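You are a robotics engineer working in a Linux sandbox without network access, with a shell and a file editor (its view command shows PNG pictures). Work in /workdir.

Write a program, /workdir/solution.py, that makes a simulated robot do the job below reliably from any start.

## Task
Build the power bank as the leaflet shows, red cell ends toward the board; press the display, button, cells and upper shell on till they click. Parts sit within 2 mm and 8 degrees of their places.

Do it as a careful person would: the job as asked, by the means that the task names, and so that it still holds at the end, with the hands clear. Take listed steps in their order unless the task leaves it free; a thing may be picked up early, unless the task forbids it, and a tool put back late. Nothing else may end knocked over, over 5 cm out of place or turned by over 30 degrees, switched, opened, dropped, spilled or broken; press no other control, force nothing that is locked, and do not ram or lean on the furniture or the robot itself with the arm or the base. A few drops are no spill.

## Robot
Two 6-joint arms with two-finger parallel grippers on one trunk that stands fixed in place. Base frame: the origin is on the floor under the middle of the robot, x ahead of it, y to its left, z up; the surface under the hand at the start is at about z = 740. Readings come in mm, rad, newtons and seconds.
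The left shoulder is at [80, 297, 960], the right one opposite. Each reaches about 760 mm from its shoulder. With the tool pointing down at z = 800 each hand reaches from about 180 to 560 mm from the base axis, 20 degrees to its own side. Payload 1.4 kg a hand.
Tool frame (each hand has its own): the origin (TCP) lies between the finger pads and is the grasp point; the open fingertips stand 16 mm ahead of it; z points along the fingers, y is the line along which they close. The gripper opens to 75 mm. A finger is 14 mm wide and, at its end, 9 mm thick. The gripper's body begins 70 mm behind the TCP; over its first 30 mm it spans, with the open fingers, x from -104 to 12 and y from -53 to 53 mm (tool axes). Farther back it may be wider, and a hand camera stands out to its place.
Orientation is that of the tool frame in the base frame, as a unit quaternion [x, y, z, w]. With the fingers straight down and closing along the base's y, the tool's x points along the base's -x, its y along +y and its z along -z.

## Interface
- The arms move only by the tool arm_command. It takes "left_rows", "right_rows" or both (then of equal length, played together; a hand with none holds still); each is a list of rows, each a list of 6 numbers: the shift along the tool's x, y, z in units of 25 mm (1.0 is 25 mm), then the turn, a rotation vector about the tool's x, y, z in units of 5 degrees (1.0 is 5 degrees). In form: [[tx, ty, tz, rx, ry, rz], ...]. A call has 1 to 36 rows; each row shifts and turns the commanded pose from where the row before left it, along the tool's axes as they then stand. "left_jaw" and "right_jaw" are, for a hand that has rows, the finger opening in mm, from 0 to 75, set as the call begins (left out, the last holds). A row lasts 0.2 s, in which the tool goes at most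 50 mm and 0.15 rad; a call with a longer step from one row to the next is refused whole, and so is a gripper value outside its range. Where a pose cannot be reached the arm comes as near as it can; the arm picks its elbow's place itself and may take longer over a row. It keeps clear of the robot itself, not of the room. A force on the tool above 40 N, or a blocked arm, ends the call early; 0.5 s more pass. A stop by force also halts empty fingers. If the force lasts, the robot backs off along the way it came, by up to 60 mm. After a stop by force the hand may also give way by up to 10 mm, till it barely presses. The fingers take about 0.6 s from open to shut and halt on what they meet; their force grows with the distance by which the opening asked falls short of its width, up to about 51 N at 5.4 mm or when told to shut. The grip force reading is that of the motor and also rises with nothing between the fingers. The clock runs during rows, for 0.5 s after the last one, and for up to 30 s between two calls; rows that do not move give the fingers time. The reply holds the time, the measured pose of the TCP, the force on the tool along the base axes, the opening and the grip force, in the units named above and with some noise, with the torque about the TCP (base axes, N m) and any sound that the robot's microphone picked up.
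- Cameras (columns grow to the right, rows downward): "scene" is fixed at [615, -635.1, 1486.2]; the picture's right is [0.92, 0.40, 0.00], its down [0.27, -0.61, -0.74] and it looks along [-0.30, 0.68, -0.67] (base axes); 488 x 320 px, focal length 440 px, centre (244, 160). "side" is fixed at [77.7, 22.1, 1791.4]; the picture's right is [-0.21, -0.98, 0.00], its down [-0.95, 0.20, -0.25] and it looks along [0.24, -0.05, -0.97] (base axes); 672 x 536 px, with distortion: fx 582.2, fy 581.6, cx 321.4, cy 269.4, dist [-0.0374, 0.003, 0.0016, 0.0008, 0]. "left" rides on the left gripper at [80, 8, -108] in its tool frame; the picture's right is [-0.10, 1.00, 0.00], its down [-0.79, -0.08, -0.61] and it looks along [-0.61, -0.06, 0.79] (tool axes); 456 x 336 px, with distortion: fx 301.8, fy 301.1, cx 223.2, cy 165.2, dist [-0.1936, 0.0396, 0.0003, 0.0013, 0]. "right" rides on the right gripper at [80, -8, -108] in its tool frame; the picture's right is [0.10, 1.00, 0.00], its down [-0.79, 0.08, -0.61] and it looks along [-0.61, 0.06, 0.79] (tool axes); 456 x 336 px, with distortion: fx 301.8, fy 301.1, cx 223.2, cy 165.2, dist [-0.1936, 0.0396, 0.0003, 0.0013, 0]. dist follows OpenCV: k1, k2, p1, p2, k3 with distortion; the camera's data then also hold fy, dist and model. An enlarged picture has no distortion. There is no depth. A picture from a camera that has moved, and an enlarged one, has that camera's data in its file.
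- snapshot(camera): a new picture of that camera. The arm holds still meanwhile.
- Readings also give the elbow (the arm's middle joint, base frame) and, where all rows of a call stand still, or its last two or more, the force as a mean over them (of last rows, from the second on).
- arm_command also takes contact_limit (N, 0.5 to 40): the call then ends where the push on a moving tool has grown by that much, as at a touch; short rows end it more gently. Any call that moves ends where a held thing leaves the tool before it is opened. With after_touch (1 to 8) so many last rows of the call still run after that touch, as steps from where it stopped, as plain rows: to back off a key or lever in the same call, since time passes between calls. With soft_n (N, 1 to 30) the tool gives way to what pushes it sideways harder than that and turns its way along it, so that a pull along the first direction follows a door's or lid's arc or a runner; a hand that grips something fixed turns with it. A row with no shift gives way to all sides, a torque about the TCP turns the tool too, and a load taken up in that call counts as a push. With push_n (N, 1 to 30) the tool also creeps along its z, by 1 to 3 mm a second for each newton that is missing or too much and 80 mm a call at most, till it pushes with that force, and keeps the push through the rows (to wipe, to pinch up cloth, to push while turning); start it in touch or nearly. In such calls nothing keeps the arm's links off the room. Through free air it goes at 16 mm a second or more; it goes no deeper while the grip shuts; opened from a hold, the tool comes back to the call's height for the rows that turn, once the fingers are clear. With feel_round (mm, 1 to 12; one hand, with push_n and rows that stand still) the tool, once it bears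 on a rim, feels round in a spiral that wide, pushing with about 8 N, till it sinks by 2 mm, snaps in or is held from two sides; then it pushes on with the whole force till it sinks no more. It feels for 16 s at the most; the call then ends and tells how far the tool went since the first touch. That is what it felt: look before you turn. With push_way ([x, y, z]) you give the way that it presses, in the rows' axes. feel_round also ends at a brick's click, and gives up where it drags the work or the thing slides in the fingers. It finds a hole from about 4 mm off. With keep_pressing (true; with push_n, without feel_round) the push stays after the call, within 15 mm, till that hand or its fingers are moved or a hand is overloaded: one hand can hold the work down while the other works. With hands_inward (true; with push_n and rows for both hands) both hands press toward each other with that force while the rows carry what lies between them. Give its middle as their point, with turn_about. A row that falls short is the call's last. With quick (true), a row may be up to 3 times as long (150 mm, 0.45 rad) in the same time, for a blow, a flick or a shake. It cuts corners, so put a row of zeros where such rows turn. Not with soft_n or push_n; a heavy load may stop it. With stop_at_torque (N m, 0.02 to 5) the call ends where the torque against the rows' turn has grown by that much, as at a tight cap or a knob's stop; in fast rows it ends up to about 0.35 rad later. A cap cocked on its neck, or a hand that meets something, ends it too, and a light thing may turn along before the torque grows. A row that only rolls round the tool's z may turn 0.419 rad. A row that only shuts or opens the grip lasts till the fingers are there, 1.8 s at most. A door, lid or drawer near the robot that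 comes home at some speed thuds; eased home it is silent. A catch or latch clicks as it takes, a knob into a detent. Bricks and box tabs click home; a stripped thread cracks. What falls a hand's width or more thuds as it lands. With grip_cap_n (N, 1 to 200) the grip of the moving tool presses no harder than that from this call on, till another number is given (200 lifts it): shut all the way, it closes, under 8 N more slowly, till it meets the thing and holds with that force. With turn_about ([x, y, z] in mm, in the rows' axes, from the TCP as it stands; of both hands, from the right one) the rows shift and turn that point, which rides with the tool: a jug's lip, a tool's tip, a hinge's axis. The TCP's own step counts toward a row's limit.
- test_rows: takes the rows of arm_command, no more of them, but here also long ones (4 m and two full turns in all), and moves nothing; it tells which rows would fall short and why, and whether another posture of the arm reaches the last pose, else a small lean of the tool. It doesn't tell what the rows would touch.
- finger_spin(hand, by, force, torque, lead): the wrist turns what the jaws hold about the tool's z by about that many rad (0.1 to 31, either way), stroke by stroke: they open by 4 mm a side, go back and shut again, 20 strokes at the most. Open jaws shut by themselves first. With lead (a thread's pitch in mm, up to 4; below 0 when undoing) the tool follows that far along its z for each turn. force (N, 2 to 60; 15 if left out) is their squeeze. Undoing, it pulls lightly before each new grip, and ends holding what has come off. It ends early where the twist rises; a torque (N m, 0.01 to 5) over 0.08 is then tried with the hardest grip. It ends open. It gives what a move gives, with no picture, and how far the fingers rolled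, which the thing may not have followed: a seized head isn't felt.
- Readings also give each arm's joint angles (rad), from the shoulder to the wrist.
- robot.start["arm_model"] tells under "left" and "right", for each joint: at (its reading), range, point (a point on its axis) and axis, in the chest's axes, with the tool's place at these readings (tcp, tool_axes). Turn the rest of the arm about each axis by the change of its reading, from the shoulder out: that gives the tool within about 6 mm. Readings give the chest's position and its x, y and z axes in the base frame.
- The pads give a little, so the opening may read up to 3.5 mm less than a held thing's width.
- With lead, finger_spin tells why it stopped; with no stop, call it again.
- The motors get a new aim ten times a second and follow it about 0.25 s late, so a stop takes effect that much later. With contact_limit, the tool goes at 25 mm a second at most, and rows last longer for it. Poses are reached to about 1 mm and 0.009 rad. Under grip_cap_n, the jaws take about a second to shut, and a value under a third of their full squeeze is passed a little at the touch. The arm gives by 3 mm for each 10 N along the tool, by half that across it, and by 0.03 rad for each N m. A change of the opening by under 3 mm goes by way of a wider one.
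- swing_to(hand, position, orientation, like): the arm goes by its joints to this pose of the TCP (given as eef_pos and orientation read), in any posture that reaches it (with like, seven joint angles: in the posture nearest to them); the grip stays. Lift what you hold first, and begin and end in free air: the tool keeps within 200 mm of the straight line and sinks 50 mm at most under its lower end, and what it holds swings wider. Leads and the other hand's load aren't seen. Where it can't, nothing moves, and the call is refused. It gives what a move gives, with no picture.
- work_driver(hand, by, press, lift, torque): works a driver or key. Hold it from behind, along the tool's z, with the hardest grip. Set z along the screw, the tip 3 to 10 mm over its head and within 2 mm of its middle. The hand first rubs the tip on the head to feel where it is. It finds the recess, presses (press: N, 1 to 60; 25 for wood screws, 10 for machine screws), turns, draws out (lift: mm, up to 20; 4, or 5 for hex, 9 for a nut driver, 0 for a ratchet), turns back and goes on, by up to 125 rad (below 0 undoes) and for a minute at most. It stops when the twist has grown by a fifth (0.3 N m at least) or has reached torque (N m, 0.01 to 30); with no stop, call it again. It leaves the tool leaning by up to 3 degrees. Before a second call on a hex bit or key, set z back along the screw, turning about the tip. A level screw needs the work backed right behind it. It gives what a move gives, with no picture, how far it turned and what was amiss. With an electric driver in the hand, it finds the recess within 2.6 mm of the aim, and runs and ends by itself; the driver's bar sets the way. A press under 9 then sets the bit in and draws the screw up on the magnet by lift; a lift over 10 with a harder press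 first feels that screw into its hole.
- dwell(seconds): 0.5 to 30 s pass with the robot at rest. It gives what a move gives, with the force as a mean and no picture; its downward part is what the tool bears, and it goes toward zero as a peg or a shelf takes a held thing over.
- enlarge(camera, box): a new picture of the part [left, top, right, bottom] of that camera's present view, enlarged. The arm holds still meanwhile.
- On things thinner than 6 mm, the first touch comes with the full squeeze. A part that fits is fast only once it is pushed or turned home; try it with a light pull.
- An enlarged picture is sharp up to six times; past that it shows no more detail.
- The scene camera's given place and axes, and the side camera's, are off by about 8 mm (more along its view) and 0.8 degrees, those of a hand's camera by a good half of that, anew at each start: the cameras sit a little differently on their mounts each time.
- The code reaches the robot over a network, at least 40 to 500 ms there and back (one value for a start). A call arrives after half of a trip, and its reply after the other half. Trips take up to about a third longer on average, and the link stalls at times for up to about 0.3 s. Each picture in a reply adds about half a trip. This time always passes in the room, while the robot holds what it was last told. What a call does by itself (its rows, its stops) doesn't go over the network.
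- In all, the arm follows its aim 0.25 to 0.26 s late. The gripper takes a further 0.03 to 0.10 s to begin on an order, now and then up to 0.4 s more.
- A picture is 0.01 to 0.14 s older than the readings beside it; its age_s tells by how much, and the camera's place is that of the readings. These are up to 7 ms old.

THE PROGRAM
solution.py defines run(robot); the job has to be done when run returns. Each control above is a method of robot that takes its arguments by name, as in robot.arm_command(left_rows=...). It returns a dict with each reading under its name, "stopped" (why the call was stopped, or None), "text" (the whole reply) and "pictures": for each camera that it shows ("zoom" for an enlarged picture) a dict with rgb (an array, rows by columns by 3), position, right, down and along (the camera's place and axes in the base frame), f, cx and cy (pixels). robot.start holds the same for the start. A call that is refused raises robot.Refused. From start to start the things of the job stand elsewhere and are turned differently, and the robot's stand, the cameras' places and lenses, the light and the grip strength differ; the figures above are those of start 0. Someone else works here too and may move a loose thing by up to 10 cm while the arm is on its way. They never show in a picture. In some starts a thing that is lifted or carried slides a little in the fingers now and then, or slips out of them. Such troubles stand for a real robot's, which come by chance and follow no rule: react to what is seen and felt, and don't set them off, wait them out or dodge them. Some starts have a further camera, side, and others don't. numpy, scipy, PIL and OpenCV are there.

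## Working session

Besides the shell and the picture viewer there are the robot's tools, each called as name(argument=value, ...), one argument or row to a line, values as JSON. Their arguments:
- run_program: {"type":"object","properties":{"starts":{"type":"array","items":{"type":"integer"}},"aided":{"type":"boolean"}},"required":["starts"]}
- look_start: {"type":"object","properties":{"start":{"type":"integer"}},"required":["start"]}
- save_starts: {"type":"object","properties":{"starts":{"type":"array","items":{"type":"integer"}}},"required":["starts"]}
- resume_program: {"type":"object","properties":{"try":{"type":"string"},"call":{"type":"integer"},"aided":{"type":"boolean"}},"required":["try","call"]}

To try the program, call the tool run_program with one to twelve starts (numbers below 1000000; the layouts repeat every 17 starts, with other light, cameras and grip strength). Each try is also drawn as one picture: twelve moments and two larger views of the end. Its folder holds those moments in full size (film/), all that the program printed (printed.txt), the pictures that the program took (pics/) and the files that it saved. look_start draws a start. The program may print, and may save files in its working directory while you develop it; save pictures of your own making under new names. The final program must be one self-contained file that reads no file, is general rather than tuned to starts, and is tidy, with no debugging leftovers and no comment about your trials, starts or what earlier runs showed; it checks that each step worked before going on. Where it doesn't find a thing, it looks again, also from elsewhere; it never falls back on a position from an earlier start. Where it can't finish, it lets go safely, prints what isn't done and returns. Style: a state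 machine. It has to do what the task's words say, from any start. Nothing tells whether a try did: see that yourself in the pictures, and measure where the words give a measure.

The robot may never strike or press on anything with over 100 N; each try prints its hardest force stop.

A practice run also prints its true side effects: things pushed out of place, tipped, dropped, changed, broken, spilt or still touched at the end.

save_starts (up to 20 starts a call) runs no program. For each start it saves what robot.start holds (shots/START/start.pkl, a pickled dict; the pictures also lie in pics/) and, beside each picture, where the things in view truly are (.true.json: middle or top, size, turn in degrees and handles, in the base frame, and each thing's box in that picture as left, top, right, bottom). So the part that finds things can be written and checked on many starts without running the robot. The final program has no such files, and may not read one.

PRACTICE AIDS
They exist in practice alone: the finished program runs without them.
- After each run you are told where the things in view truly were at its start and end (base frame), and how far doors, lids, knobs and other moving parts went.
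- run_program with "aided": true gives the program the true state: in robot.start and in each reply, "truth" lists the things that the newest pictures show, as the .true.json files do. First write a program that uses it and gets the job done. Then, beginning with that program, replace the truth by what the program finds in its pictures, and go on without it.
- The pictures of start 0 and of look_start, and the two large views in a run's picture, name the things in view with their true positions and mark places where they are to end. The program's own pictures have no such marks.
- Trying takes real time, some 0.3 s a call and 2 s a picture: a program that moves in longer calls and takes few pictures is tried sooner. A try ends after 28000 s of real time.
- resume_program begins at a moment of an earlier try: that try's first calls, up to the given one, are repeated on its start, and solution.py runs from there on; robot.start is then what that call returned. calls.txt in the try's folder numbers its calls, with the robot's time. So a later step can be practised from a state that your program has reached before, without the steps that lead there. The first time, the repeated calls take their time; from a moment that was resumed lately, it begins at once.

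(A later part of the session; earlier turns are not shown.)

```bash
cd /workdir; cat src/70_room.py src/80_plan.py
```

```text
# ---------------------------------------------------------------------------
# The room about the hands: a map of heights
# ---------------------------------------------------------------------------

GRID = 2.0
HOVER = 7.0     # how far the hand keeps over what it is not to touch
MAP_X, MAP_Y = np.arange(0, 900, GRID), np.arange(-640, 640, GRID)
MAP_CELLS = np.stack(np.meshgrid(MAP_X, MAP_Y, indexing="ij"), -1)
BEAM_FRONT, BEAM_TOP, TRUNK_FRONT, COLUMN_RADIUS, COLUMN_TOP = 175.0, 870.0, 70.0, 90.0, 1050.0


def cells_of(points):
    rows = np.clip(((points[..., 0] - MAP_X[0]) / GRID + 0.5).astype(np.int32), 0, len(MAP_X) - 1)
    return rows, np.clip(((points[..., 1] - MAP_Y[0]) / GRID + 0.5).astype(np.int32), 0, len(MAP_Y) - 1)


def disc(radius):
    return cv2.getStructuringElement(cv2.MORPH_ELLIPSE, (2 * round(radius / GRID) + 1,) * 2)


def largest_outline(mask):
    """The convex outline of the largest patch in a mask."""
    outlines = cv2.findContours(mask, cv2.RETR_EXTERNAL, cv2.CHAIN_APPROX_SIMPLE)[0]
    return cv2.convexHull(max(outlines, key=cv2.contourArea, default=np.zeros((1, 1, 2), np.int32)))


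def finger_points(width):
    """Points on both fingers' faces, close together at the tips."""
    points = []
    for z in (16, 12, 8, 3, -5, -24, -52):
        back = np.interp(z, (-52, HEEL[2], 3, 13), (-66, HEEL[0], -16, -FINGER_WIDTH / 2))
        thick = np.interp(z, (-66, -14), (31, FINGER_THICKNESS))
        for x in np.linspace(back, FINGER_WIDTH / 2, 4 if z > 0 else 8):
            points += [(x, sign * (width / 2 + y), z) for sign in (1, -1) for y in (0, thick)]
    return np.array(points)


BODY_POINTS = np.array([(x, y, z) for z in (-70, -100, -170) for x in np.linspace(-104, 12, 6)
                        for y in np.linspace(-53, 53, 5) if z == -70 or x in (-104, 12) or abs(y) == 53])
OPEN_TIPS = FINGERTIP + box(0, both(FINGER_WIDTH / 2), both(25), (0,))[1]
CAMERA_POINTS = np.vstack([apply(camera_mount(sign), box(0, both(13), both(13), (-24, 1))[1]) for sign in (1, -1)])


class Room:
    """Where the hand cameras have seen bare bench or mat. All else behind it or beyond its far edges counts as tall."""

    def __init__(self):
        self.views, self.drawn = [], False
        self.bench, self.beneath = np.zeros((2, *MAP_CELLS.shape[:2]), bool)
        self.ground = np.full(MAP_CELLS.shape[:2], BENCH_TOP, np.float32)
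        self.inside = np.full(MAP_CELLS.shape[:2], -100, np.float32)

    def add(self, arm, picture):
        """Keeps a picture, with the readings from which its camera's pose follows."""
        label = np.select([picture.covered(hand_shapes(arm), 9), picture.suits(BENCH) > 0.1, picture.suits(MAT) > 0.1], [0, 1, 2])
        self.views.append((arm, arm.joints, picture, np.uint8(label)))

    def draw(self, things):
        """Draws the map anew. What lies under these things counts as bench."""
        self.beneath |= Clearance(self, things).wide > BENCH_TOP + MAT_THICKNESS
        cells = np.dstack([MAP_CELLS, np.full(MAP_CELLS.shape[:2], BENCH_TOP)])
        seen = np.zeros((3, *MAP_CELLS.shape[:2]), bool)
        for arm, joints, picture, label in self.views:
            picture.eye = tool_at(joints + arm.bend(joints), arm.sign) @ arm.mount.value
            found = cv2.remap(label, np.float32(picture.project(cells)), None, cv2.INTER_NEAREST)
            seen |= found == np.arange(3)[:, None, None]
        bench, mat = (cv2.morphologyEx(np.uint8(mask), cv2.MORPH_OPEN, disc(8)) for mask in seen[1:])
        mat = cv2.fillConvexPoly(np.zeros_like(mat), largest_outline(cv2.morphologyEx(mat, cv2.MORPH_CLOSE, disc(16))), 1)
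        free = cv2.morphologyEx(bench | mat, cv2.MORPH_CLOSE, disc(44))
        under = self.beneath & cv2.fillConvexPoly(np.zeros_like(free), largest_outline(free), 1)
        bench, free = bench | under, free | under
        behind = free[cells_of(MAP_CELLS * np.linspace(0.3, 1, 40)[:, None, None, None])].any(0)
        corners = MAP_CELLS[tuple(cv2.approxPolyDP(largest_outline(free), 3, True)[:, 0].T[::-1])]
        for a, b in zip(corners, np.roll(corners, 1, 0)):
            outward = np.array([b[1] - a[1], a[0] - b[0]])
            outward *= np.sign(outward @ (a - corners.mean(0)))
            if np.linalg.norm(outward) > 80 and outward @ a > 0:
                behind |= MAP_CELLS @ outward > a @ outward
        tall = cv2.morphologyEx(np.uint8(behind & (free == 0)), cv2.MORPH_OPEN, disc(16))
        self.inside = GRID * (cv2.distanceTransform(tall, cv2.DIST_L2, 5) - cv2.distanceTransform(1 - tall, cv2.DIST_L2, 5))
        self.drawn = True
        self.bench = (cv2.erode(bench, disc(8)) > 0) & (cv2.dilate(mat, disc(8)) == 0) & (cv2.erode(free, disc(24)) > 0)
        self.ground = np.float32(BENCH_TOP + MAT_THICKNESS * cv2.erode(mat, disc(6)))


class Clearance:
    """Rates hand poses against the room and some things in it."""

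    def __init__(self, room, things):
        self.room = room
        tops, solids = np.zeros_like(room.ground), []
        for thing in things:
            T = thing.pose()
            solids += [apply(T, points) for _, points in thing.kind.solids]
        for points in sorted(solids, key=lambda points: points[:, 2].max()):
            cv2.fillConvexPoly(tops, cv2.convexHull(np.stack(cells_of(points)[::-1], -1)), points[:, 2].max())
        self.tops, self.near, self.about = tops, cv2.dilate(tops, disc(2)), cv2.dilate(tops, disc(8))
        self.wide = np.maximum(cv2.dilate(tops, disc(12)) + HOVER, room.ground)

    def body_cost(self, poses, load=OPEN_TIPS):
        """The cost of how near the gripper's body, its camera and a load come to the bench, the robot and tall things.

        Tall things may lean back, as a card that stands there does, so a high point may reach over them at a price.
        """
        points = np.vstack([CAMERA_POINTS, BODY_POINTS, load]) @ poses[:, :3, :3].transpose(0, 2, 1) + poses[:, None, :3, 3]
        where, height = cells_of(points), points[..., 2] - BENCH_TOP
        inside = self.room.inside[where]
        low = (points[..., 2] - self.wide[where])[:, :points.shape[1] - len(load)].min(1)
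        fouls = np.maximum((inside - 0.33 * height + 8).max(1), 1 - low)
        x, y, z = np.moveaxis(points, -1, 0)
        column = np.maximum(COLUMN_RADIUS - np.hypot(x - SHOULDER[0], np.abs(y) - SHOULDER[1]), TRUNK_FRONT - x)
        robot = np.maximum(np.minimum(BEAM_FRONT - x, BEAM_TOP - z), np.minimum(column, COLUMN_TOP - z)).max(1)
        fouls = np.maximum(fouls, robot)
        return (np.where(fouls > 0, 50 + fouls, 0) + np.clip(inside.max(1) + 25, 0, None) / 15
                + np.clip(3 - low / 4, 0, 3) + np.clip(4 + robot / 5, 0, 4))

    def finger_cost(self, poses, width):
        """The cost of how near the fingers come to other things while they open from this width."""
        cost = 0.0
        for play, tops, price in ((5, self.tops, 8.0), (9, self.tops, 3.0), (9, self.near, 3.0), (16, self.about, 0.5)):
            points = finger_points(min(width + play, OPEN)) @ poses[:, :3, :3].transpose(0, 2, 1) + poses[:, None, :3, 3]
            cost = cost + price * (points[..., 2] < tops[cells_of(points)] + 2).sum(1) ** 0.25
        return cost

    def play(self, T, width):
        """How much wider than a part the fingers can be on their way down to it."""
        for play, tops in ((18, self.about), (13, self.about), (9, self.near)):
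            points = apply(T, np.vstack([finger_points(width + more) for more in (6, play + 2)]))
            if (points[:, 2] > tops[cells_of(points)] + 2).all():
                return play
        return 6

    def lift(self, T, width):
        """How far a hand has to rise from a pose to hover over all things, with its fingers at any opening up to this."""
        points = apply(T, np.vstack([finger_points(opening) for opening in np.linspace(0, min(width, OPEN), 4)]))
        return float((self.wide[cells_of(points)] - points[:, 2]).max())

    def cost(self, arm, poses, width):
        cost = arm.reach_cost(poses) + 2 * (1 + poses[:, 2, 2])
        cost += arm.reach_cost(shift(z=20) @ poses) + np.minimum(arm.reach_cost(shift(z=50) @ poses), 3)
        some = np.flatnonzero(np.isfinite(cost))
        for part in np.array_split(some, 1 + len(some) // 2000):
            cost[part] += self.body_cost(poses[part]) + self.finger_cost(poses[part], width)
        return cost


# ---------------------------------------------------------------------------
# Planning: which hand takes a part how, and whether it must be set down on the way
# ---------------------------------------------------------------------------

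# With the fingertips on the bench, the heels touch it at one lean and the camera at another; each lies so far from them.
HEEL_LEAN, HEEL_REACH, CAMERA_LEAN, CAMERA_REACH = 22 * DEG, 54.0, 50 * DEG, 150.0
CARRY_HEIGHT = BENCH_TOP + 45
HOME = np.array([300.0, 0.0])
AWKWARD, FAIR, HOPELESS = 8.0, 15.0, 100.0


def workable(poses, width, floor):
    """Hand poses with their fingertips kept off the floor and their lean limited to suit, and what that costs."""
    lean = np.arctan2(-poses[:, 2, 0], -poses[:, 2, 2])
    slant = np.abs(poses[:, 2, 1])
    height = poses[:, 2, :3] @ FINGERTIP + poses[:, 2, 3] - slant * (width / 2 + FINGER_THICKNESS + 3) - floor - 0.8
    corner = FINGER_WIDTH / 2 * np.abs(np.sin(lean.clip(-HEEL_LEAN - 0.07, CAMERA_LEAN + 0.04)))
    room = np.clip(height, corner, 14)
    excess = lean - np.clip(lean, -HEEL_LEAN - room / HEEL_REACH, CAMERA_LEAN + room / CAMERA_REACH)
    upright = np.tile(np.eye(4), (len(poses), 1, 1))
    upright[:, :3, :3] = Rotation.from_rotvec(np.outer(excess, Y)).as_matrix()
    poses = poses @ shift(*FINGERTIP) @ upright @ shift(*-FINGERTIP)
    rise = np.clip(corner - height, 0, None)
    poses[:, 2, 3] += rise
    fine = (np.abs(excess) < 13 * DEG) & (slant < 0.4) & (rise < corner + 2.5 * np.cos(lean))
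    return poses, np.where(fine, rise / 6 + 3 * np.abs(excess), np.inf)


def outline_of(points, count):
    """So many points on each side of the outline that these points have from above."""
    hull = cv2.convexHull(np.float32(points[:, :2]))[:, 0]
    return np.linspace(hull, np.roll(hull, 1, 0), count).reshape(-1, 2)


def rough_grasps(thing, arm):
    """Grasps for where the arm can only just reach. They are not square to the part, which turns as the fingers shut.

    The fingertips should go some way past its widest place, or it may be squeezed out ahead of them. Where they
    cannot, a long part can still be caught by its nearest corner.
    """
    T, points = thing.pose(), thing.points()
    bearing, tall = heading(thing.middle() - SHOULDER * (1, arm.sign, 1)), np.ptp(points[:, 2])
    grasps = []
    for yaw, lean, depth in itertools.product(np.arange(-36, 37, 6), np.array([30, 42, 50, 55]) * DEG, (0, 6, 9, 13, 20)):
        frame = turn(Z, bearing + yaw * DEG)
        x, y, z = apply(inv(frame), points).T
        across = (y.min() + y.max()) / 2
        widest = x[np.abs(y - across) > np.ptp(y) / 2 - 0.3].min()
        front = min(widest + depth, x.mean() + 12) if depth else x.min() + 9
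        height = max(min(8 + 4 * (lean > CAMERA_LEAN + 0.05), 0.7 * tall), FINGER_WIDTH / 2 * math.sin(lean) + 1)
        corner = min((tall - 2 - height) / math.sin(lean), FINGER_WIDTH / 2) * math.cos(lean)
        G = inv(T) @ frame @ hand_pose((front - corner, across, z.min() + height), 0, lean) @ shift(*-FINGERTIP)
        skew = math.acos(min(np.abs(G[:3, 1]).max(), 1))
        risk = 500 / depth ** 2 if depth else 30 - min(np.ptp(y) / 4, x.mean() - x.min())
        grasps.append(Grasp(G, np.ptp(y), False, 5 * skew + risk + max(np.ptp(y) - 60, 0) / 2, True))
    return grasps


@dataclass
class Move:
    thing: Thing
    arm: Arm
    grasp: Grasp
    origin: np.ndarray      # the part's pose where it is taken, turned in the way that goes with the grasp
    direct: bool            # whether it goes into the shell without being set down
    cost: float
    hover: float = 0.0      # how far over the grasp the hand lines up
    width: float = 0.0      # the opening at which the fingers took hold


class Planner:
    def __init__(self, world, room):
        self.world, self.room = world, room
        self.failures = []      # arms, and poses in which they did not get on

    def clearance(self, *without):
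        return Clearance(self.room, [thing for thing in self.world.things if thing.known and thing not in without
                                     and thing.carrier not in (*without, *self.world.arms)])

    def hand_costs(self, clearance, arm, poses, width):
        """The cost of hand poses, which is the higher the more they are like those that have failed."""
        costs = 1 + clearance.cost(arm, poses, width)
        for T in (T for by, T in self.failures if by is arm):
            near = np.linalg.norm(poses[:, :2, 3] - T[:2, 3], axis=1) < 20
            costs += 3 * near * np.exp(8 * ((poses[:, :3, :3] * T[:3, :3]).sum((1, 2)) - 3))
        return costs

    def grasp_costs(self, clearance, kind, grasps, rests):
        """For each pose of a part at rest, each arm and each grasp: the cost of that hand pose."""
        floors = np.array([apply(T, kind.shape.points)[:, 2].min() for T in rests])
        costs = np.full((len(rests), 2, len(grasps)), np.inf)
        for number, grasp in enumerate(grasps):
            poses, cost = workable(rests @ grasp.G, grasp.width, floors)
            some = np.flatnonzero(np.isfinite(cost))
            for side, arm in enumerate(self.world.arms if len(some) else ()):
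                costs[some, side, number] = (cost[some] + grasp.cost * (not grasp.fits)
                                             + self.hand_costs(clearance, arm, poses[some], grasp.width))
        return costs

    def seat_costs(self, clearance, grasps, seats):
        """As grasp_costs, for putting a part into its seat."""
        costs = np.full((len(seats), 2, len(grasps)), np.inf)
        for number, grasp in enumerate(grasps):
            for side, arm in enumerate(self.world.arms if grasp.fits else ()):
                costs[:, side, number] = grasp.cost + self.hand_costs(clearance, arm, seats @ grasp.G, grasp.width)
        return costs

    def resting_places(self, clearance, kind, faces):
        """Poses in which a part could be set down on bare bench, at places spread about the middle."""
        taken = np.float32(~self.room.bench | (clearance.wide > BENCH_TOP))
        crowded = np.float32(cv2.dilate(clearance.tops, disc(36)) > 0)
        half = math.ceil(kind.shape.reach / GRID) + 1
        places = []
        for face, yaw in itertools.product(faces, np.arange(0, 360, 15 if kind.shape.reach > 50 else 30)):
            T = kind.resting(face, (0, 0, 0), yaw * DEG)
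            foot = np.zeros((2 * half + 1,) * 2, np.float32)
            cv2.fillConvexPoly(foot, np.int32(np.rint(outline_of(apply(T, kind.shape.points), 1)[:, ::-1] / GRID)) + half, 1)
            free = (cv2.filter2D(taken, -1, foot) < 0.5) & (MAP_CELLS[..., 0] > 220)
            fits, crowding = MAP_CELLS[free], cv2.filter2D(crowded, -1, foot / foot.sum())[free]
            for wish in itertools.product((290, 370, 440), (-200, -70, 70, 200)) if len(fits) else ():
                places.append(shift(*fits[(np.linalg.norm(fits - wish, axis=1) + 200 * crowding).argmin()], BENCH_TOP) @ T)
        return np.unique(np.reshape(places, (-1, 4, 4)), axis=0)

    def can_seat(self, arm, hand, width):
        """Whether an arm can take this pose over the shell."""
        loads = self.world.riders(arm)
        return self.clearance(self.world.shell, *loads).cost(arm, hand[None], width)[0] < HOPELESS / 2

    def shell_costs(self, poses, steps):
        """For poses of the lower shell: the cost of the hardest of these steps."""
        clearance = Clearance(self.room, [])
        return np.max([self.seat_costs(clearance, kind.grasps, poses @ seat).min((1, 2)) for kind, seat in steps], 0)

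    def plan(self, things, steps):
        """The first move on the cheapest way to bring one of these parts into its seat; it may be to move another away.

        For the lower shell: to a place at which all the steps can be done.
        """
        kind, grasps = things[0].kind, things[0].kind.grasps
        move = self.cheapest(things, steps, grasps)
        for thing in things if move.cost > FAIR and kind.shape.reach < 50 else ():
            rough = [grasp for arm in self.world.arms for grasp in rough_grasps(thing, arm)]
            costs = self.grasp_costs(self.clearance(thing), kind, rough, thing.pose()[None]).min((0, 1))
            more = kind.grasps + [rough[k] for k in np.argsort(costs)[:8]]
            if (other := self.cheapest([thing], steps, more)).cost <= move.cost:
                move, grasps = other, more
        return move if move.cost < FAIR else self.make_room(move, steps, grasps)

    def make_room(self, move, steps, grasps):
        """The move that takes away a part which is in the way of this move, or else this move."""
        def pick_cost(*without):
            return self.grasp_costs(self.clearance(thing, *without), thing.kind, grasps, origins).min()

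        thing = move.thing
        origins = thing.pose() @ np.array(thing.kind.turns)
        near = [other for other in self.world.riders(None) if other is not thing and distance(other.pose(), thing.pose()) < 200]
        other = min(near, key=pick_cost, default=thing)
        if pick_cost(other) < pick_cost() - 8:
            away = self.cheapest([other], steps, other.kind.grasps, False)
            return away if away.cost < move.cost else move
        return move

    def ways(self, things, steps, grasps):
        """For a part that is held, by each arm and in each grasp: the costs of seating it at once, and of going on by
        way of each of some resting places; and those places."""
        kind, shell = things[0].kind, self.world.shell
        upright = all(kind.face_down(thing.pose()) is kind.faces[0] for thing in things)
        clearance = self.clearance(*things[:1] if len(things) == 1 else ())
        places = self.resting_places(clearance, kind, kind.faces[:1] if upright else kind.faces)
        costs = self.grasp_costs(clearance, kind, grasps, places) + 1
        if kind is LOWER:
            finish, resting = np.full(costs.shape[1:], np.inf), 5 * self.shell_costs(places, steps)
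        else:
            seat = shell.pose() @ next(seat for fitted, seat in steps if fitted is kind)
            finish = self.seat_costs(self.clearance(shell, *things), grasps, seat[None])[0]
            resting = np.full(len(places), np.inf)
        for _ in range(4):
            held = np.minimum(finish, (costs + resting[:, None, None]).min(0, initial=np.inf))
            resting = np.minimum(resting, (costs + held).min((1, 2)))
        return finish, costs + resting[:, None, None], places

    def cheapest(self, things, steps, grasps, due=True):
        finish, onward, _ = self.ways(things, steps, grasps)
        finish = np.where(due, finish, np.inf)
        held, moves = np.minimum(finish, onward.min(0, initial=np.inf)), []
        for thing in things:
            origins = thing.pose() @ np.array(thing.kind.turns)
            total = held + self.grasp_costs(self.clearance(thing), thing.kind, grasps, origins)
            alike, side, number = np.unravel_index(total.argmin(), total.shape)
            moves.append(Move(thing, self.world.arms[side], grasps[number], origins[alike],
                              bool(finish[side, number] <= held[side, number] < np.inf), total.min()))
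        return min(moves, key=lambda move: move.cost)

    def place_for(self, move, steps):
        """Where best to set down the part that is held; where it came from, if nothing else will do."""
        thing = move.thing
        present = Grasp(inv(thing.node.value), move.width, False, HOPELESS)
        _, onward, places = self.ways([thing], steps, thing.kind.grasps + [present])
        costs = onward[:, self.world.arms.index(move.arm), -1]
        return places[costs.argmin()] if np.isfinite(costs).any() else move.origin

    def view_of(self, point):
        """An arm, and a pose from which its camera shows all about a point, clear of the fingers."""
        clearance, views = self.clearance(), []
        for arm in self.world.arms:
            target = apply(arm.mount.value, (0, -60, 340))
            turns = [hand_pose((0, 0, 0), yaw * DEG, lean * DEG) for yaw in range(-90, 91, 15) for lean in range(-30, 31, 10)]
            poses = np.array([shift(*point) @ T @ shift(*-target) for T in turns])
            steepness = poses[:, 2, :3] @ unit(target - arm.mount.value[:3, 3])
            costs = self.hand_costs(clearance, arm, poses, OPEN) + 8 * steepness + poses[:, 0, 0] + 10 * bool(self.world.riders(arm))
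            views.append((costs.min(), arm.side, arm, poses[costs.argmin()]))
        return min(views)[2:]

    def routes(self, arm, goal):
        """Ways from where a hand is to a goal, the best first: up, across by the joints, and down; some of them bowed."""
        start, clearance = arm.pose(), self.clearance()
        load = np.vstack([TIP_CORNERS, *(apply(thing.node.value, thing.kind.shape.corners)
                                         for thing in self.world.riders(arm))])
        first, last = joints_for(start, arm.sign), joints_for(goal, arm.sign)
        shares = np.linspace(0, 1, 2 + int(np.abs((last - first) * (18, 14, 12, 10, 9, 9)).max()))
        level = np.array([tool_at(first + share * (last - first), arm.sign) for share in shares])
        lowest = (level[:, 2, :3] @ np.vstack([load, CAMERA_POINTS, BODY_POINTS]).T).min(1)
        level[:, 2, 3] = np.maximum(start[2, 3] + shares * (goal[2, 3] - start[2, 3]), CARRY_HEIGHT - lowest)
        bow = np.sqrt(np.sin(math.pi * shares).clip(0))
        homeward = HOME - level[:, :2, 3]
        homeward /= np.maximum(np.linalg.norm(homeward, axis=1, keepdims=True), 100)
        routes = []
        for pull, lift in itertools.product((0, 50, 110), (0, 60)):
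            path = level.copy()
            path[:, :3, 3] += bow[:, None] * np.c_[pull * homeward, np.full(len(path), lift)]
            cost = clearance.body_cost(path, load) + np.minimum(arm.reach_cost(path), 3)
            routes.append((cost.max() + cost.mean() + (pull + lift) / 100, len(routes), path))
        for _, _, path in sorted(routes):
            yield [T for A, B in zip([start, *path], [*path, goal]) for T in between(A, B)]
```

```bash
cd /workdir; cat src/90_job.py
```

```text
# ---------------------------------------------------------------------------
# The job, as a state machine: each state is a method that returns the next one
# ---------------------------------------------------------------------------

GENTLE_FORCE, GRIP_FORCE = 5.0, 20.0
SEAT_TOLERANCE = 1.5
PARK, PARK_LEAN = (300, 295, 1160), 48 * DEG
# Rounds of poses from which the left hand looks over the bench: position, yaw and lean. The right hand mirrors them.
SURVEYS = ((((220, 110, 980), 40, 8), ((260, 170, 1000), 0, -6), ((390, 170, 1000), 0, 0), ((465, 150, 1000), 0, 16)),
           (((240, 290, 980), -25, 6), ((220, 100, 970), 45, 8), ((310, 130, 980), 45, 10), ((470, 160, 990), 15, 18)),
           (((200, 230, 940), 0, -8), ((260, 20, 970), -40, 14), ((380, 190, 970), 45, 14), ((390, 190, 960), 25, 12)),
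           (((290, 40, 970), -25, -8), ((270, 280, 970), 15, -8), ((410, 270, 980), 10, 6), ((430, 30, 980), -20, 8)))
# Where a part does not go in, it is tried so many mm off along the tool's x and y.
NUDGES = ((0, 0), (0, 0), (1, 0), (-1, 0), (0, 0.8), (0, -0.8), (2, 0), (-2, 0))


def parked(arm):
    return hand_pose(np.multiply(PARK, (1, arm.sign, 1)), 0, PARK_LEAN)


class NoWay(Blocked):
    """A move was not begun, as the arm could not have followed it."""


class Dropped(Exception):
    """The part has left the fingers."""


class Job:
    def __init__(self, robot):
        self.robot, self.world, self.room = robot, World(robot), Room()
        self.finder, self.planner = Finder(self.world), Planner(self.world, self.room)
        self.shell, self.seated = self.world.shell, self.world.seated
        self.busy = None        # the arm that is out over the bench
        self.move = None
        self.tries = Counter()
        self.trouble = None

    def run(self):
        state = self.start
        while state is not None:
            try:
                state = state()
            except (Blocked, Dropped, self.robot.Refused) as trouble:
                print(f"Interrupted: {trouble}")
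                stops, state = self.count("stop"), self.recover
                if stops >= 12:
                    self.trouble = "the arms are stopped again and again"
                if stops >= 18:
                    break
        left = ", ".join(kind.name for kind, _ in STEPS[len(self.seated):])
        print(f"Not done, as {self.trouble}. Still to be fitted: {left}." if left else "The power bank is built.")

    # -- Helpers --------------------------------------------------------------

    def count(self, what):
        """Counts a try of something in the present step; gives the number of tries before it."""
        self.tries[len(self.seated), what] += 1
        return self.tries[len(self.seated), what] - 1

    def stop(self, reason):
        self.trouble = reason
        return self.finish

    def holding(self):
        return self.move is not None and self.move.thing.carrier is self.move.arm

    def slipped(self):
        return self.holding() and self.move.arm.width < (2 if self.move.grasp.rough else self.move.width - 2.5)

    def missing(self):
        """The kinds to be sought: at the beginning all that lack a part, later those that the step cannot do without."""
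        if not self.seated and self.tries[0, "survey"] <= 2:
            return [thing.kind for thing in self.world.things if not thing.known]
        return [kind for kind in (LOWER, STEPS[len(self.seated)][0]) if not any(t.known for t in self.world.loose(kind))]

    def unconfirmed(self):
        kinds = {LOWER, UPPER} & {LOWER, STEPS[len(self.seated)][0]}
        return [thing for thing in self.world.riders(None) if thing.kind in kinds and not thing.confirmed]

    def seat(self, height=0.0):
        return self.shell.pose() @ shift(z=height) @ STEPS[len(self.seated)][1]

    def hand_for(self, T):
        """The pose of the hand that holds its part at T."""
        return T @ inv(self.move.thing.node.value)

    def grip_pose(self, lift=0.0):
        """The hand's pose for the planned grasp, or so far over it."""
        thing, grasp = self.move.thing, self.move.grasp
        return shift(z=lift) @ workable((thing.pose() @ grasp.G)[None], grasp.width, thing.points()[:, 2].min())[0][0]

    def park(self):
        if self.busy is not None:
            self.travel(self.busy, parked(self.busy))
        self.busy = None

    def travel(self, arm, goal, width=None, onward=None):
        """Brings a hand to a goal, from which it may have to go on to another pose, and opens it."""
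        if self.busy is not arm:
            self.park()
        self.busy, arm.trim = arm, arm.trim / 2
        ways = ([arm.aim(T) for T in route] for route in self.planner.routes(arm, goal))
        way = next((way for way in ways if arm.can_follow(way, onward)), None)
        if way is None:
            self.planner.failures.append((arm, goal))
            raise NoWay(f"the {arm.side} arm finds no way")
        arm.send(way + way[-1:], **({} if width is None else {arm.side + "_jaw": float(min(width, OPEN))}))

    def look_from(self, arm, view):
        self.travel(arm, view, None if self.world.riders(arm) else OPEN)
        picture = arm.picture()
        if not arm.knows_fingers and not self.world.riders(arm):
            self.world.find_fingers(arm, picture)
            tips = apply(arm.pose(), box(0, (0, 6), both(42), (-14, 16))[1])
            arm.knows_fingers = self.world.find_fingers(arm, arm.picture(tips, 3))
        self.room.add(arm, picture)
        self.finder.spot(arm, picture)

    def align(self, wanted, look, points, tolerance):
        """Settles the hand on the pose wanted() till, after look(), these points of the hand are near enough."""
        arm = self.move.arm
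        for attempt in range(12):
            if arm.reach_cost(wanted()) == np.inf:
                return False
            arm.settle(wanted())
            if not look():
                return False
            error = np.linalg.norm((apply(arm.pose(), points) - apply(wanted(), points))[:, :2], axis=1).max()
            note("align", attempt, error, twist(inv(wanted()) @ arm.pose()))
            if error > 15 and attempt > 1:
                return False
            arm.retrim(1.0 if error > 3 else max(1 / (1 + 0.7 * attempt), 0.35))
            if error < tolerance * (1 + attempt / 6):
                return True
        return False

    def release_height(self):
        """How far over its seat the part has to be let go, for the fingertips to clear what is in the shell."""
        across = self.move.arm.width / 2 + np.arange(1, FINGER_THICKNESS + 1.5)
        tips = [FINGERTIP + (x, y, 0) for x in np.linspace(*both(FINGER_WIDTH / 2), 15) for y in (*across, *-across)]
        tips = apply(inv(self.shell.pose()) @ self.hand_for(self.seat()), tips)
        sky = tips[0] + 1e5 * Z
        sunk = (1 - self.world.whole_shape(self.shell).cast(sky, tips - sky)[0].min()) * 1e5
        return max(self.move.thing.kind.release, sunk)

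    def see_load(self, picture=None):
        """Feels and looks whether the part is still held as it was; tells whether it can go into the shell so."""
        thing, arm, grasp = self.move.thing, self.move.arm, self.move.grasp
        if self.slipped():
            raise Dropped(f"the {thing.kind.name} slipped out")
        seen = picture is not None and self.world.measure(arm, thing, picture, 6)
        if not (seen or self.world.see(arm, thing) or self.world.see(arm, thing, 16)):
            return False
        slid = apply(inv(thing.node.value), FINGERTIP) - apply(grasp.G, FINGERTIP)
        note("in hand", slid, rotvec(thing.node.value @ grasp.G) / DEG, self.release_height() if self.move.direct else "")
        return (self.move.direct and np.abs(slid).max() < 6 and slid[2] < 2.5
                and np.linalg.norm(rotvec(thing.node.value @ grasp.G)) < 0.3 and self.release_height() < thing.kind.entry - 2.5)

    def see_load_and_seat(self):
        thing, arm = self.move.thing, self.move.arm
        around = apply(self.seat(), box(0, both(32), both(32), (0, 10))[1])
        picture = arm.picture(np.vstack([around, thing.points()]), 6)
        return self.see_load(picture) and self.world.measure(arm, self.shell, picture, 4)

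    def let_go(self, play):
        thing, arm = self.move.thing, self.move.arm
        arm.jaws(arm.width + 1 + 2 * play)
        thing.hand_to(None)
        thing.loosen(2, 0.1, 1)
        self.rise()

    def rise(self):
        """Lifts the empty fingers straight out and clear of all things, then opens them to clear the view."""
        arm = self.move.arm
        arm.lift_to(arm.pose()[2, 3] + max(self.planner.clearance().lift(arm.pose(), OPEN), 16))
        arm.jaws(OPEN)

    def shun(self):
        """Makes the next plans avoid the pose in which the hand is."""
        self.planner.failures.append((self.busy, self.busy.pose()))
        return self.choose

    # -- States ---------------------------------------------------------------

    def start(self):
        for arm in self.world.arms:
            self.busy = arm
            arm.swing(parked(arm))
        self.busy = None
        return self.survey

    def survey(self):
        """Looks over the whole bench; later, where there are leads and elsewhere, till what is missing has been found."""
        first, number = not self.room.drawn, self.count("survey")
        if number > 2 * len(SURVEYS):
            return self.stop(f"the {self.missing()[0].name} was not found")
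        views = [] if first else [self.planner.view_of(place) for place in self.finder.best_leads(self.missing())]
        views += [(arm, hand_pose(np.multiply(position, (1, arm.sign, 1)), yaw * arm.sign * DEG, lean * DEG))
                  for arm in sorted(self.world.arms, key=lambda arm: arm is not self.busy)
                  for position, yaw, lean in SURVEYS[number % len(SURVEYS)]]
        for arm, view in views:
            if first or self.missing() and self.planner.clearance().cost(arm, view[None], OPEN)[0] < HOPELESS / 2:
                with contextlib.suppress(NoWay):
                    self.look_from(arm, view)
        self.room.draw([thing for thing in self.world.riders(None) if not self.seated and number < 3])
        return self.choose

    def study(self):
        """Makes sure which way a shell lies, from where all of it shows."""
        thing = self.unconfirmed()[0]
        arm, view = self.planner.view_of(thing.middle())
        self.travel(arm, view, None if self.world.riders(arm) else OPEN)
        self.finder.confirm(arm, thing)
        return self.choose if thing.confirmed else self.shun

    def choose(self):
        steps = STEPS[len(self.seated):]
        if not steps:
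            return self.finish
        if self.missing() or not self.room.drawn:
            return self.survey
        if self.unconfirmed() and self.count("study") < 6:
            return self.study
        if self.holding():
            return self.carry
        kind = steps[0][0]
        if self.count("plan") > 20:
            return self.stop(f"the {kind.name} did not go in")
        things = [thing for thing in self.world.loose(kind) if thing.known]
        inside = [thing for thing in things if (np.abs(apply(inv(self.shell.pose()), thing.middle())) < (98, 30, 60)).all()]
        self.move = self.planner.plan(inside or things, steps)
        awkward = self.planner.shell_costs(self.shell.pose()[None], steps)[0]
        if awkward > AWKWARD and not inside and self.count("shift") < 4:
            better = self.planner.plan([self.shell], steps)
            if better.cost < min(4 * awkward, HOPELESS / 2):
                self.move = better
        thing = self.move.thing
        note("MOVE", thing.kind.name, self.move.arm.side, "r" if self.move.grasp.rough else thing.kind.grasps.index(self.move.grasp), self.move.direct, self.move.cost)
        if self.move.cost > HOPELESS:
            return self.stop(f"the {kind.name} is out of reach")
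        alike = inv(thing.pose()) @ self.move.origin
        self.world.belief.assign(thing.node, lambda: thing.node.value @ alike)
        return self.approach

    def approach(self):
        thing, arm, planned = self.move.thing, self.move.arm, self.grip_pose()
        width = self.move.grasp.width + 36
        self.move.hover = self.planner.clearance().lift(planned, width)
        self.travel(arm, self.grip_pose(self.move.hover) @ shift(z=-33), width, planned)
        if not self.finder.confirm(arm, thing):
            return self.shun if self.count("doubt") else self.choose
        within_reach = np.isfinite(arm.reach_cost(self.grip_pose()))
        return self.grip if within_reach and distance(planned, self.grip_pose()) < 10 else self.choose

    def grip(self):
        thing, arm, grasp = self.move.thing, self.move.arm, self.move.grasp
        if not self.align(lambda: self.grip_pose(self.move.hover), lambda: self.world.see(arm, thing), [FINGERTIP], 1.4):
            return self.shun
        arm.jaws(grasp.width + self.planner.clearance(thing).play(self.grip_pose(), grasp.width))
        left = arm.lower_to(self.grip_pose()[2, 3])
        note("at grip", twist(inv(self.grip_pose()) @ arm.pose()))
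        for force in (GENTLE_FORCE, GRIP_FORCE)[not grasp.rough:] if left < 3 else ():
            arm.jaws(0, force)
        note("width", arm.width)
        if not (2 if grasp.rough else grasp.width - 3.5) < arm.width < grasp.width + 1.5:
            arm.jaws(max(grasp.width, arm.width) + 9)
            thing.loosen(3, 0.15, 0.5)
            self.rise()
            return self.shun
        self.move.width = arm.width
        thing.grip(arm, grasp)
        arm.lift_to(arm.pose()[2, 3] + max(self.move.hover, 20))
        return self.carry

    def carry(self):
        """Brings the part over its seat, if it can go in as it is held."""
        thing, arm = self.move.thing, self.move.arm
        if not (self.see_load() and self.count("carry") < 12
                and self.planner.can_seat(arm, self.hand_for(self.seat()), self.move.grasp.width)):
            return self.set_aside
        over = self.hand_for(self.seat(thing.kind.entry + 35)) @ shift(y=40 * (thing.kind is UPPER))
        self.travel(arm, over, onward=self.hand_for(self.seat()))
        if not self.world.see(arm, self.shell, 10):
            self.finder.lose(arm, self.shell)
            return self.choose
        return self.insert

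    def set_aside(self):
        """Sets the part down on bare bench, to take it anew."""
        thing, arm = self.move.thing, self.move.arm
        self.room.draw([])
        place = self.planner.place_for(self.move, STEPS[len(self.seated):])

        def down(height=0.0):
            T = workable(self.hand_for(place)[None], self.move.grasp.width, BENCH_TOP)[0][0]
            points = np.vstack([apply(thing.node.value, thing.kind.shape.points), TIP_CORNERS])
            return shift(z=BENCH_TOP + height - apply(T, points)[:, 2].min()) @ T

        self.travel(arm, down(40), onward=down())
        self.see_load()
        arm.settle(down(14))
        arm.retrim()
        arm.lower_to(down(-1)[2, 3])
        self.let_go(6)
        if self.trouble:
            return self.finish
        thing.rest(Ground())
        self.finder.confirm(arm, thing)
        note("set aside", thing.known, twist(inv(place) @ thing.pose()))
        return self.choose

    def insert(self):
        thing, arm, kind = self.move.thing, self.move.arm, self.move.thing.kind
        nudge = shift(*NUDGES[self.tries[len(self.seated), "miss"] % len(NUDGES)])
        corners = apply(thing.node.value, kind.shape.corners)

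        def over(aside=0.0):
            return self.hand_for(self.seat(kind.entry + HOVER)) @ nudge @ shift(y=aside)

        if kind is UPPER:
            # It hides the lower shell, so the hand lines up beside it and goes the rest of the way by its readings.
            aligned = (self.align(lambda: over(32), self.see_load_and_seat, corners, 2.5)
                       and self.align(over, self.see_load, corners, 1.0))
        else:
            aligned = self.align(over, self.see_load_and_seat, corners, 0.7)
        if not aligned:
            return self.carry
        arm.clicked, release = False, self.release_height()
        left = arm.lower_to(self.hand_for(self.seat(release))[2, 3])
        note("down", left, twist(inv(self.seat()) @ thing.pose()), arm.push, arm.clicked)
        if kind.click and not kind.release:
            arm.press(min(kind.click, 15), self.hand_for(self.seat(-3))[2, 3])
            note("pressed", twist(inv(self.seat()) @ thing.pose()), arm.clicked)
        if not arm.clicked and apply(inv(self.seat(release)), thing.pose()[:3, 3])[2] > 2.5:
            arm.move_down(-kind.entry - HOVER, 4)
            if self.count("miss") % 5 < 4:
                return self.insert
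            self.shun()
            return self.set_aside
        self.let_go(kind.play)
        return self.inspect

    def inspect(self):
        thing, arm, kind = self.move.thing, self.move.arm, self.move.thing.kind
        seat = STEPS[len(self.seated)][1]
        error = self.world.seat_error(arm, thing, seat)
        note("INSPECT", kind.name, error, twist(inv(seat) @ thing.node.value), arm.clicked)
        if arm.clicked if kind.click else error < SEAT_TOLERANCE:
            thing.put(seat, self.shell, np.zeros(6))
            self.seated[len(self.seated)] = thing
            return self.choose
        if error < 6 and self.count("press") % 3 < 2:
            return self.press
        thing.hand_to(None)
        if error == math.inf:
            self.finder.lose(arm, thing)
        return self.choose

    def press(self):
        """Presses on the part with the fingertips."""
        thing, arm, kind = self.move.thing, self.move.arm, self.move.thing.kind
        top = np.array([*apply(self.move.grasp.G, FINGERTIP)[:2], kind.shape.high[2]])
        axes = self.move.grasp.G[:3, :3]
        T = self.seat() @ pose(top, axes) @ shift(*-FINGERTIP) @ shift(x=-5 * (axes[2, 2] > -0.99))
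        proud = max(apply(thing.pose(), top)[2] - apply(self.seat(), top)[2], 0)
        arm.jaws(6 if kind in (CELL, UPPER) else 1)
        if self.align(lambda: shift(z=proud + HOVER) @ T, lambda: True, [FINGERTIP], 1.0):
            arm.lower_to(T[2, 3] + 1)
            arm.press(kind.click or 7, T[2, 3] - 4)
        note("fingertips", twist(inv(T) @ arm.pose()), arm.clicked)
        self.rise()
        return self.inspect

    def recover(self):
        arm, dropped = self.busy, self.slipped()
        if dropped:
            self.move.thing.hand_to(None)
        if arm is not None:
            if not dropped:
                self.shun()
            arm.back_off()
        if dropped:
            arm.jaws(OPEN)
            self.finder.lose(arm, self.move.thing)
        elif self.holding():
            self.move.direct = False
        return self.finish if self.trouble else self.choose

    def finish(self):
        if self.holding():
            if self.count("finish") < 3:
                return self.set_aside
            self.move.arm.lower_to(self.move.arm.pose()[2, 3] - self.move.thing.points()[:, 2].min() + BENCH_TOP)
            self.let_go(6)
        self.park()


def run(robot):
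    Job(robot).run()
```

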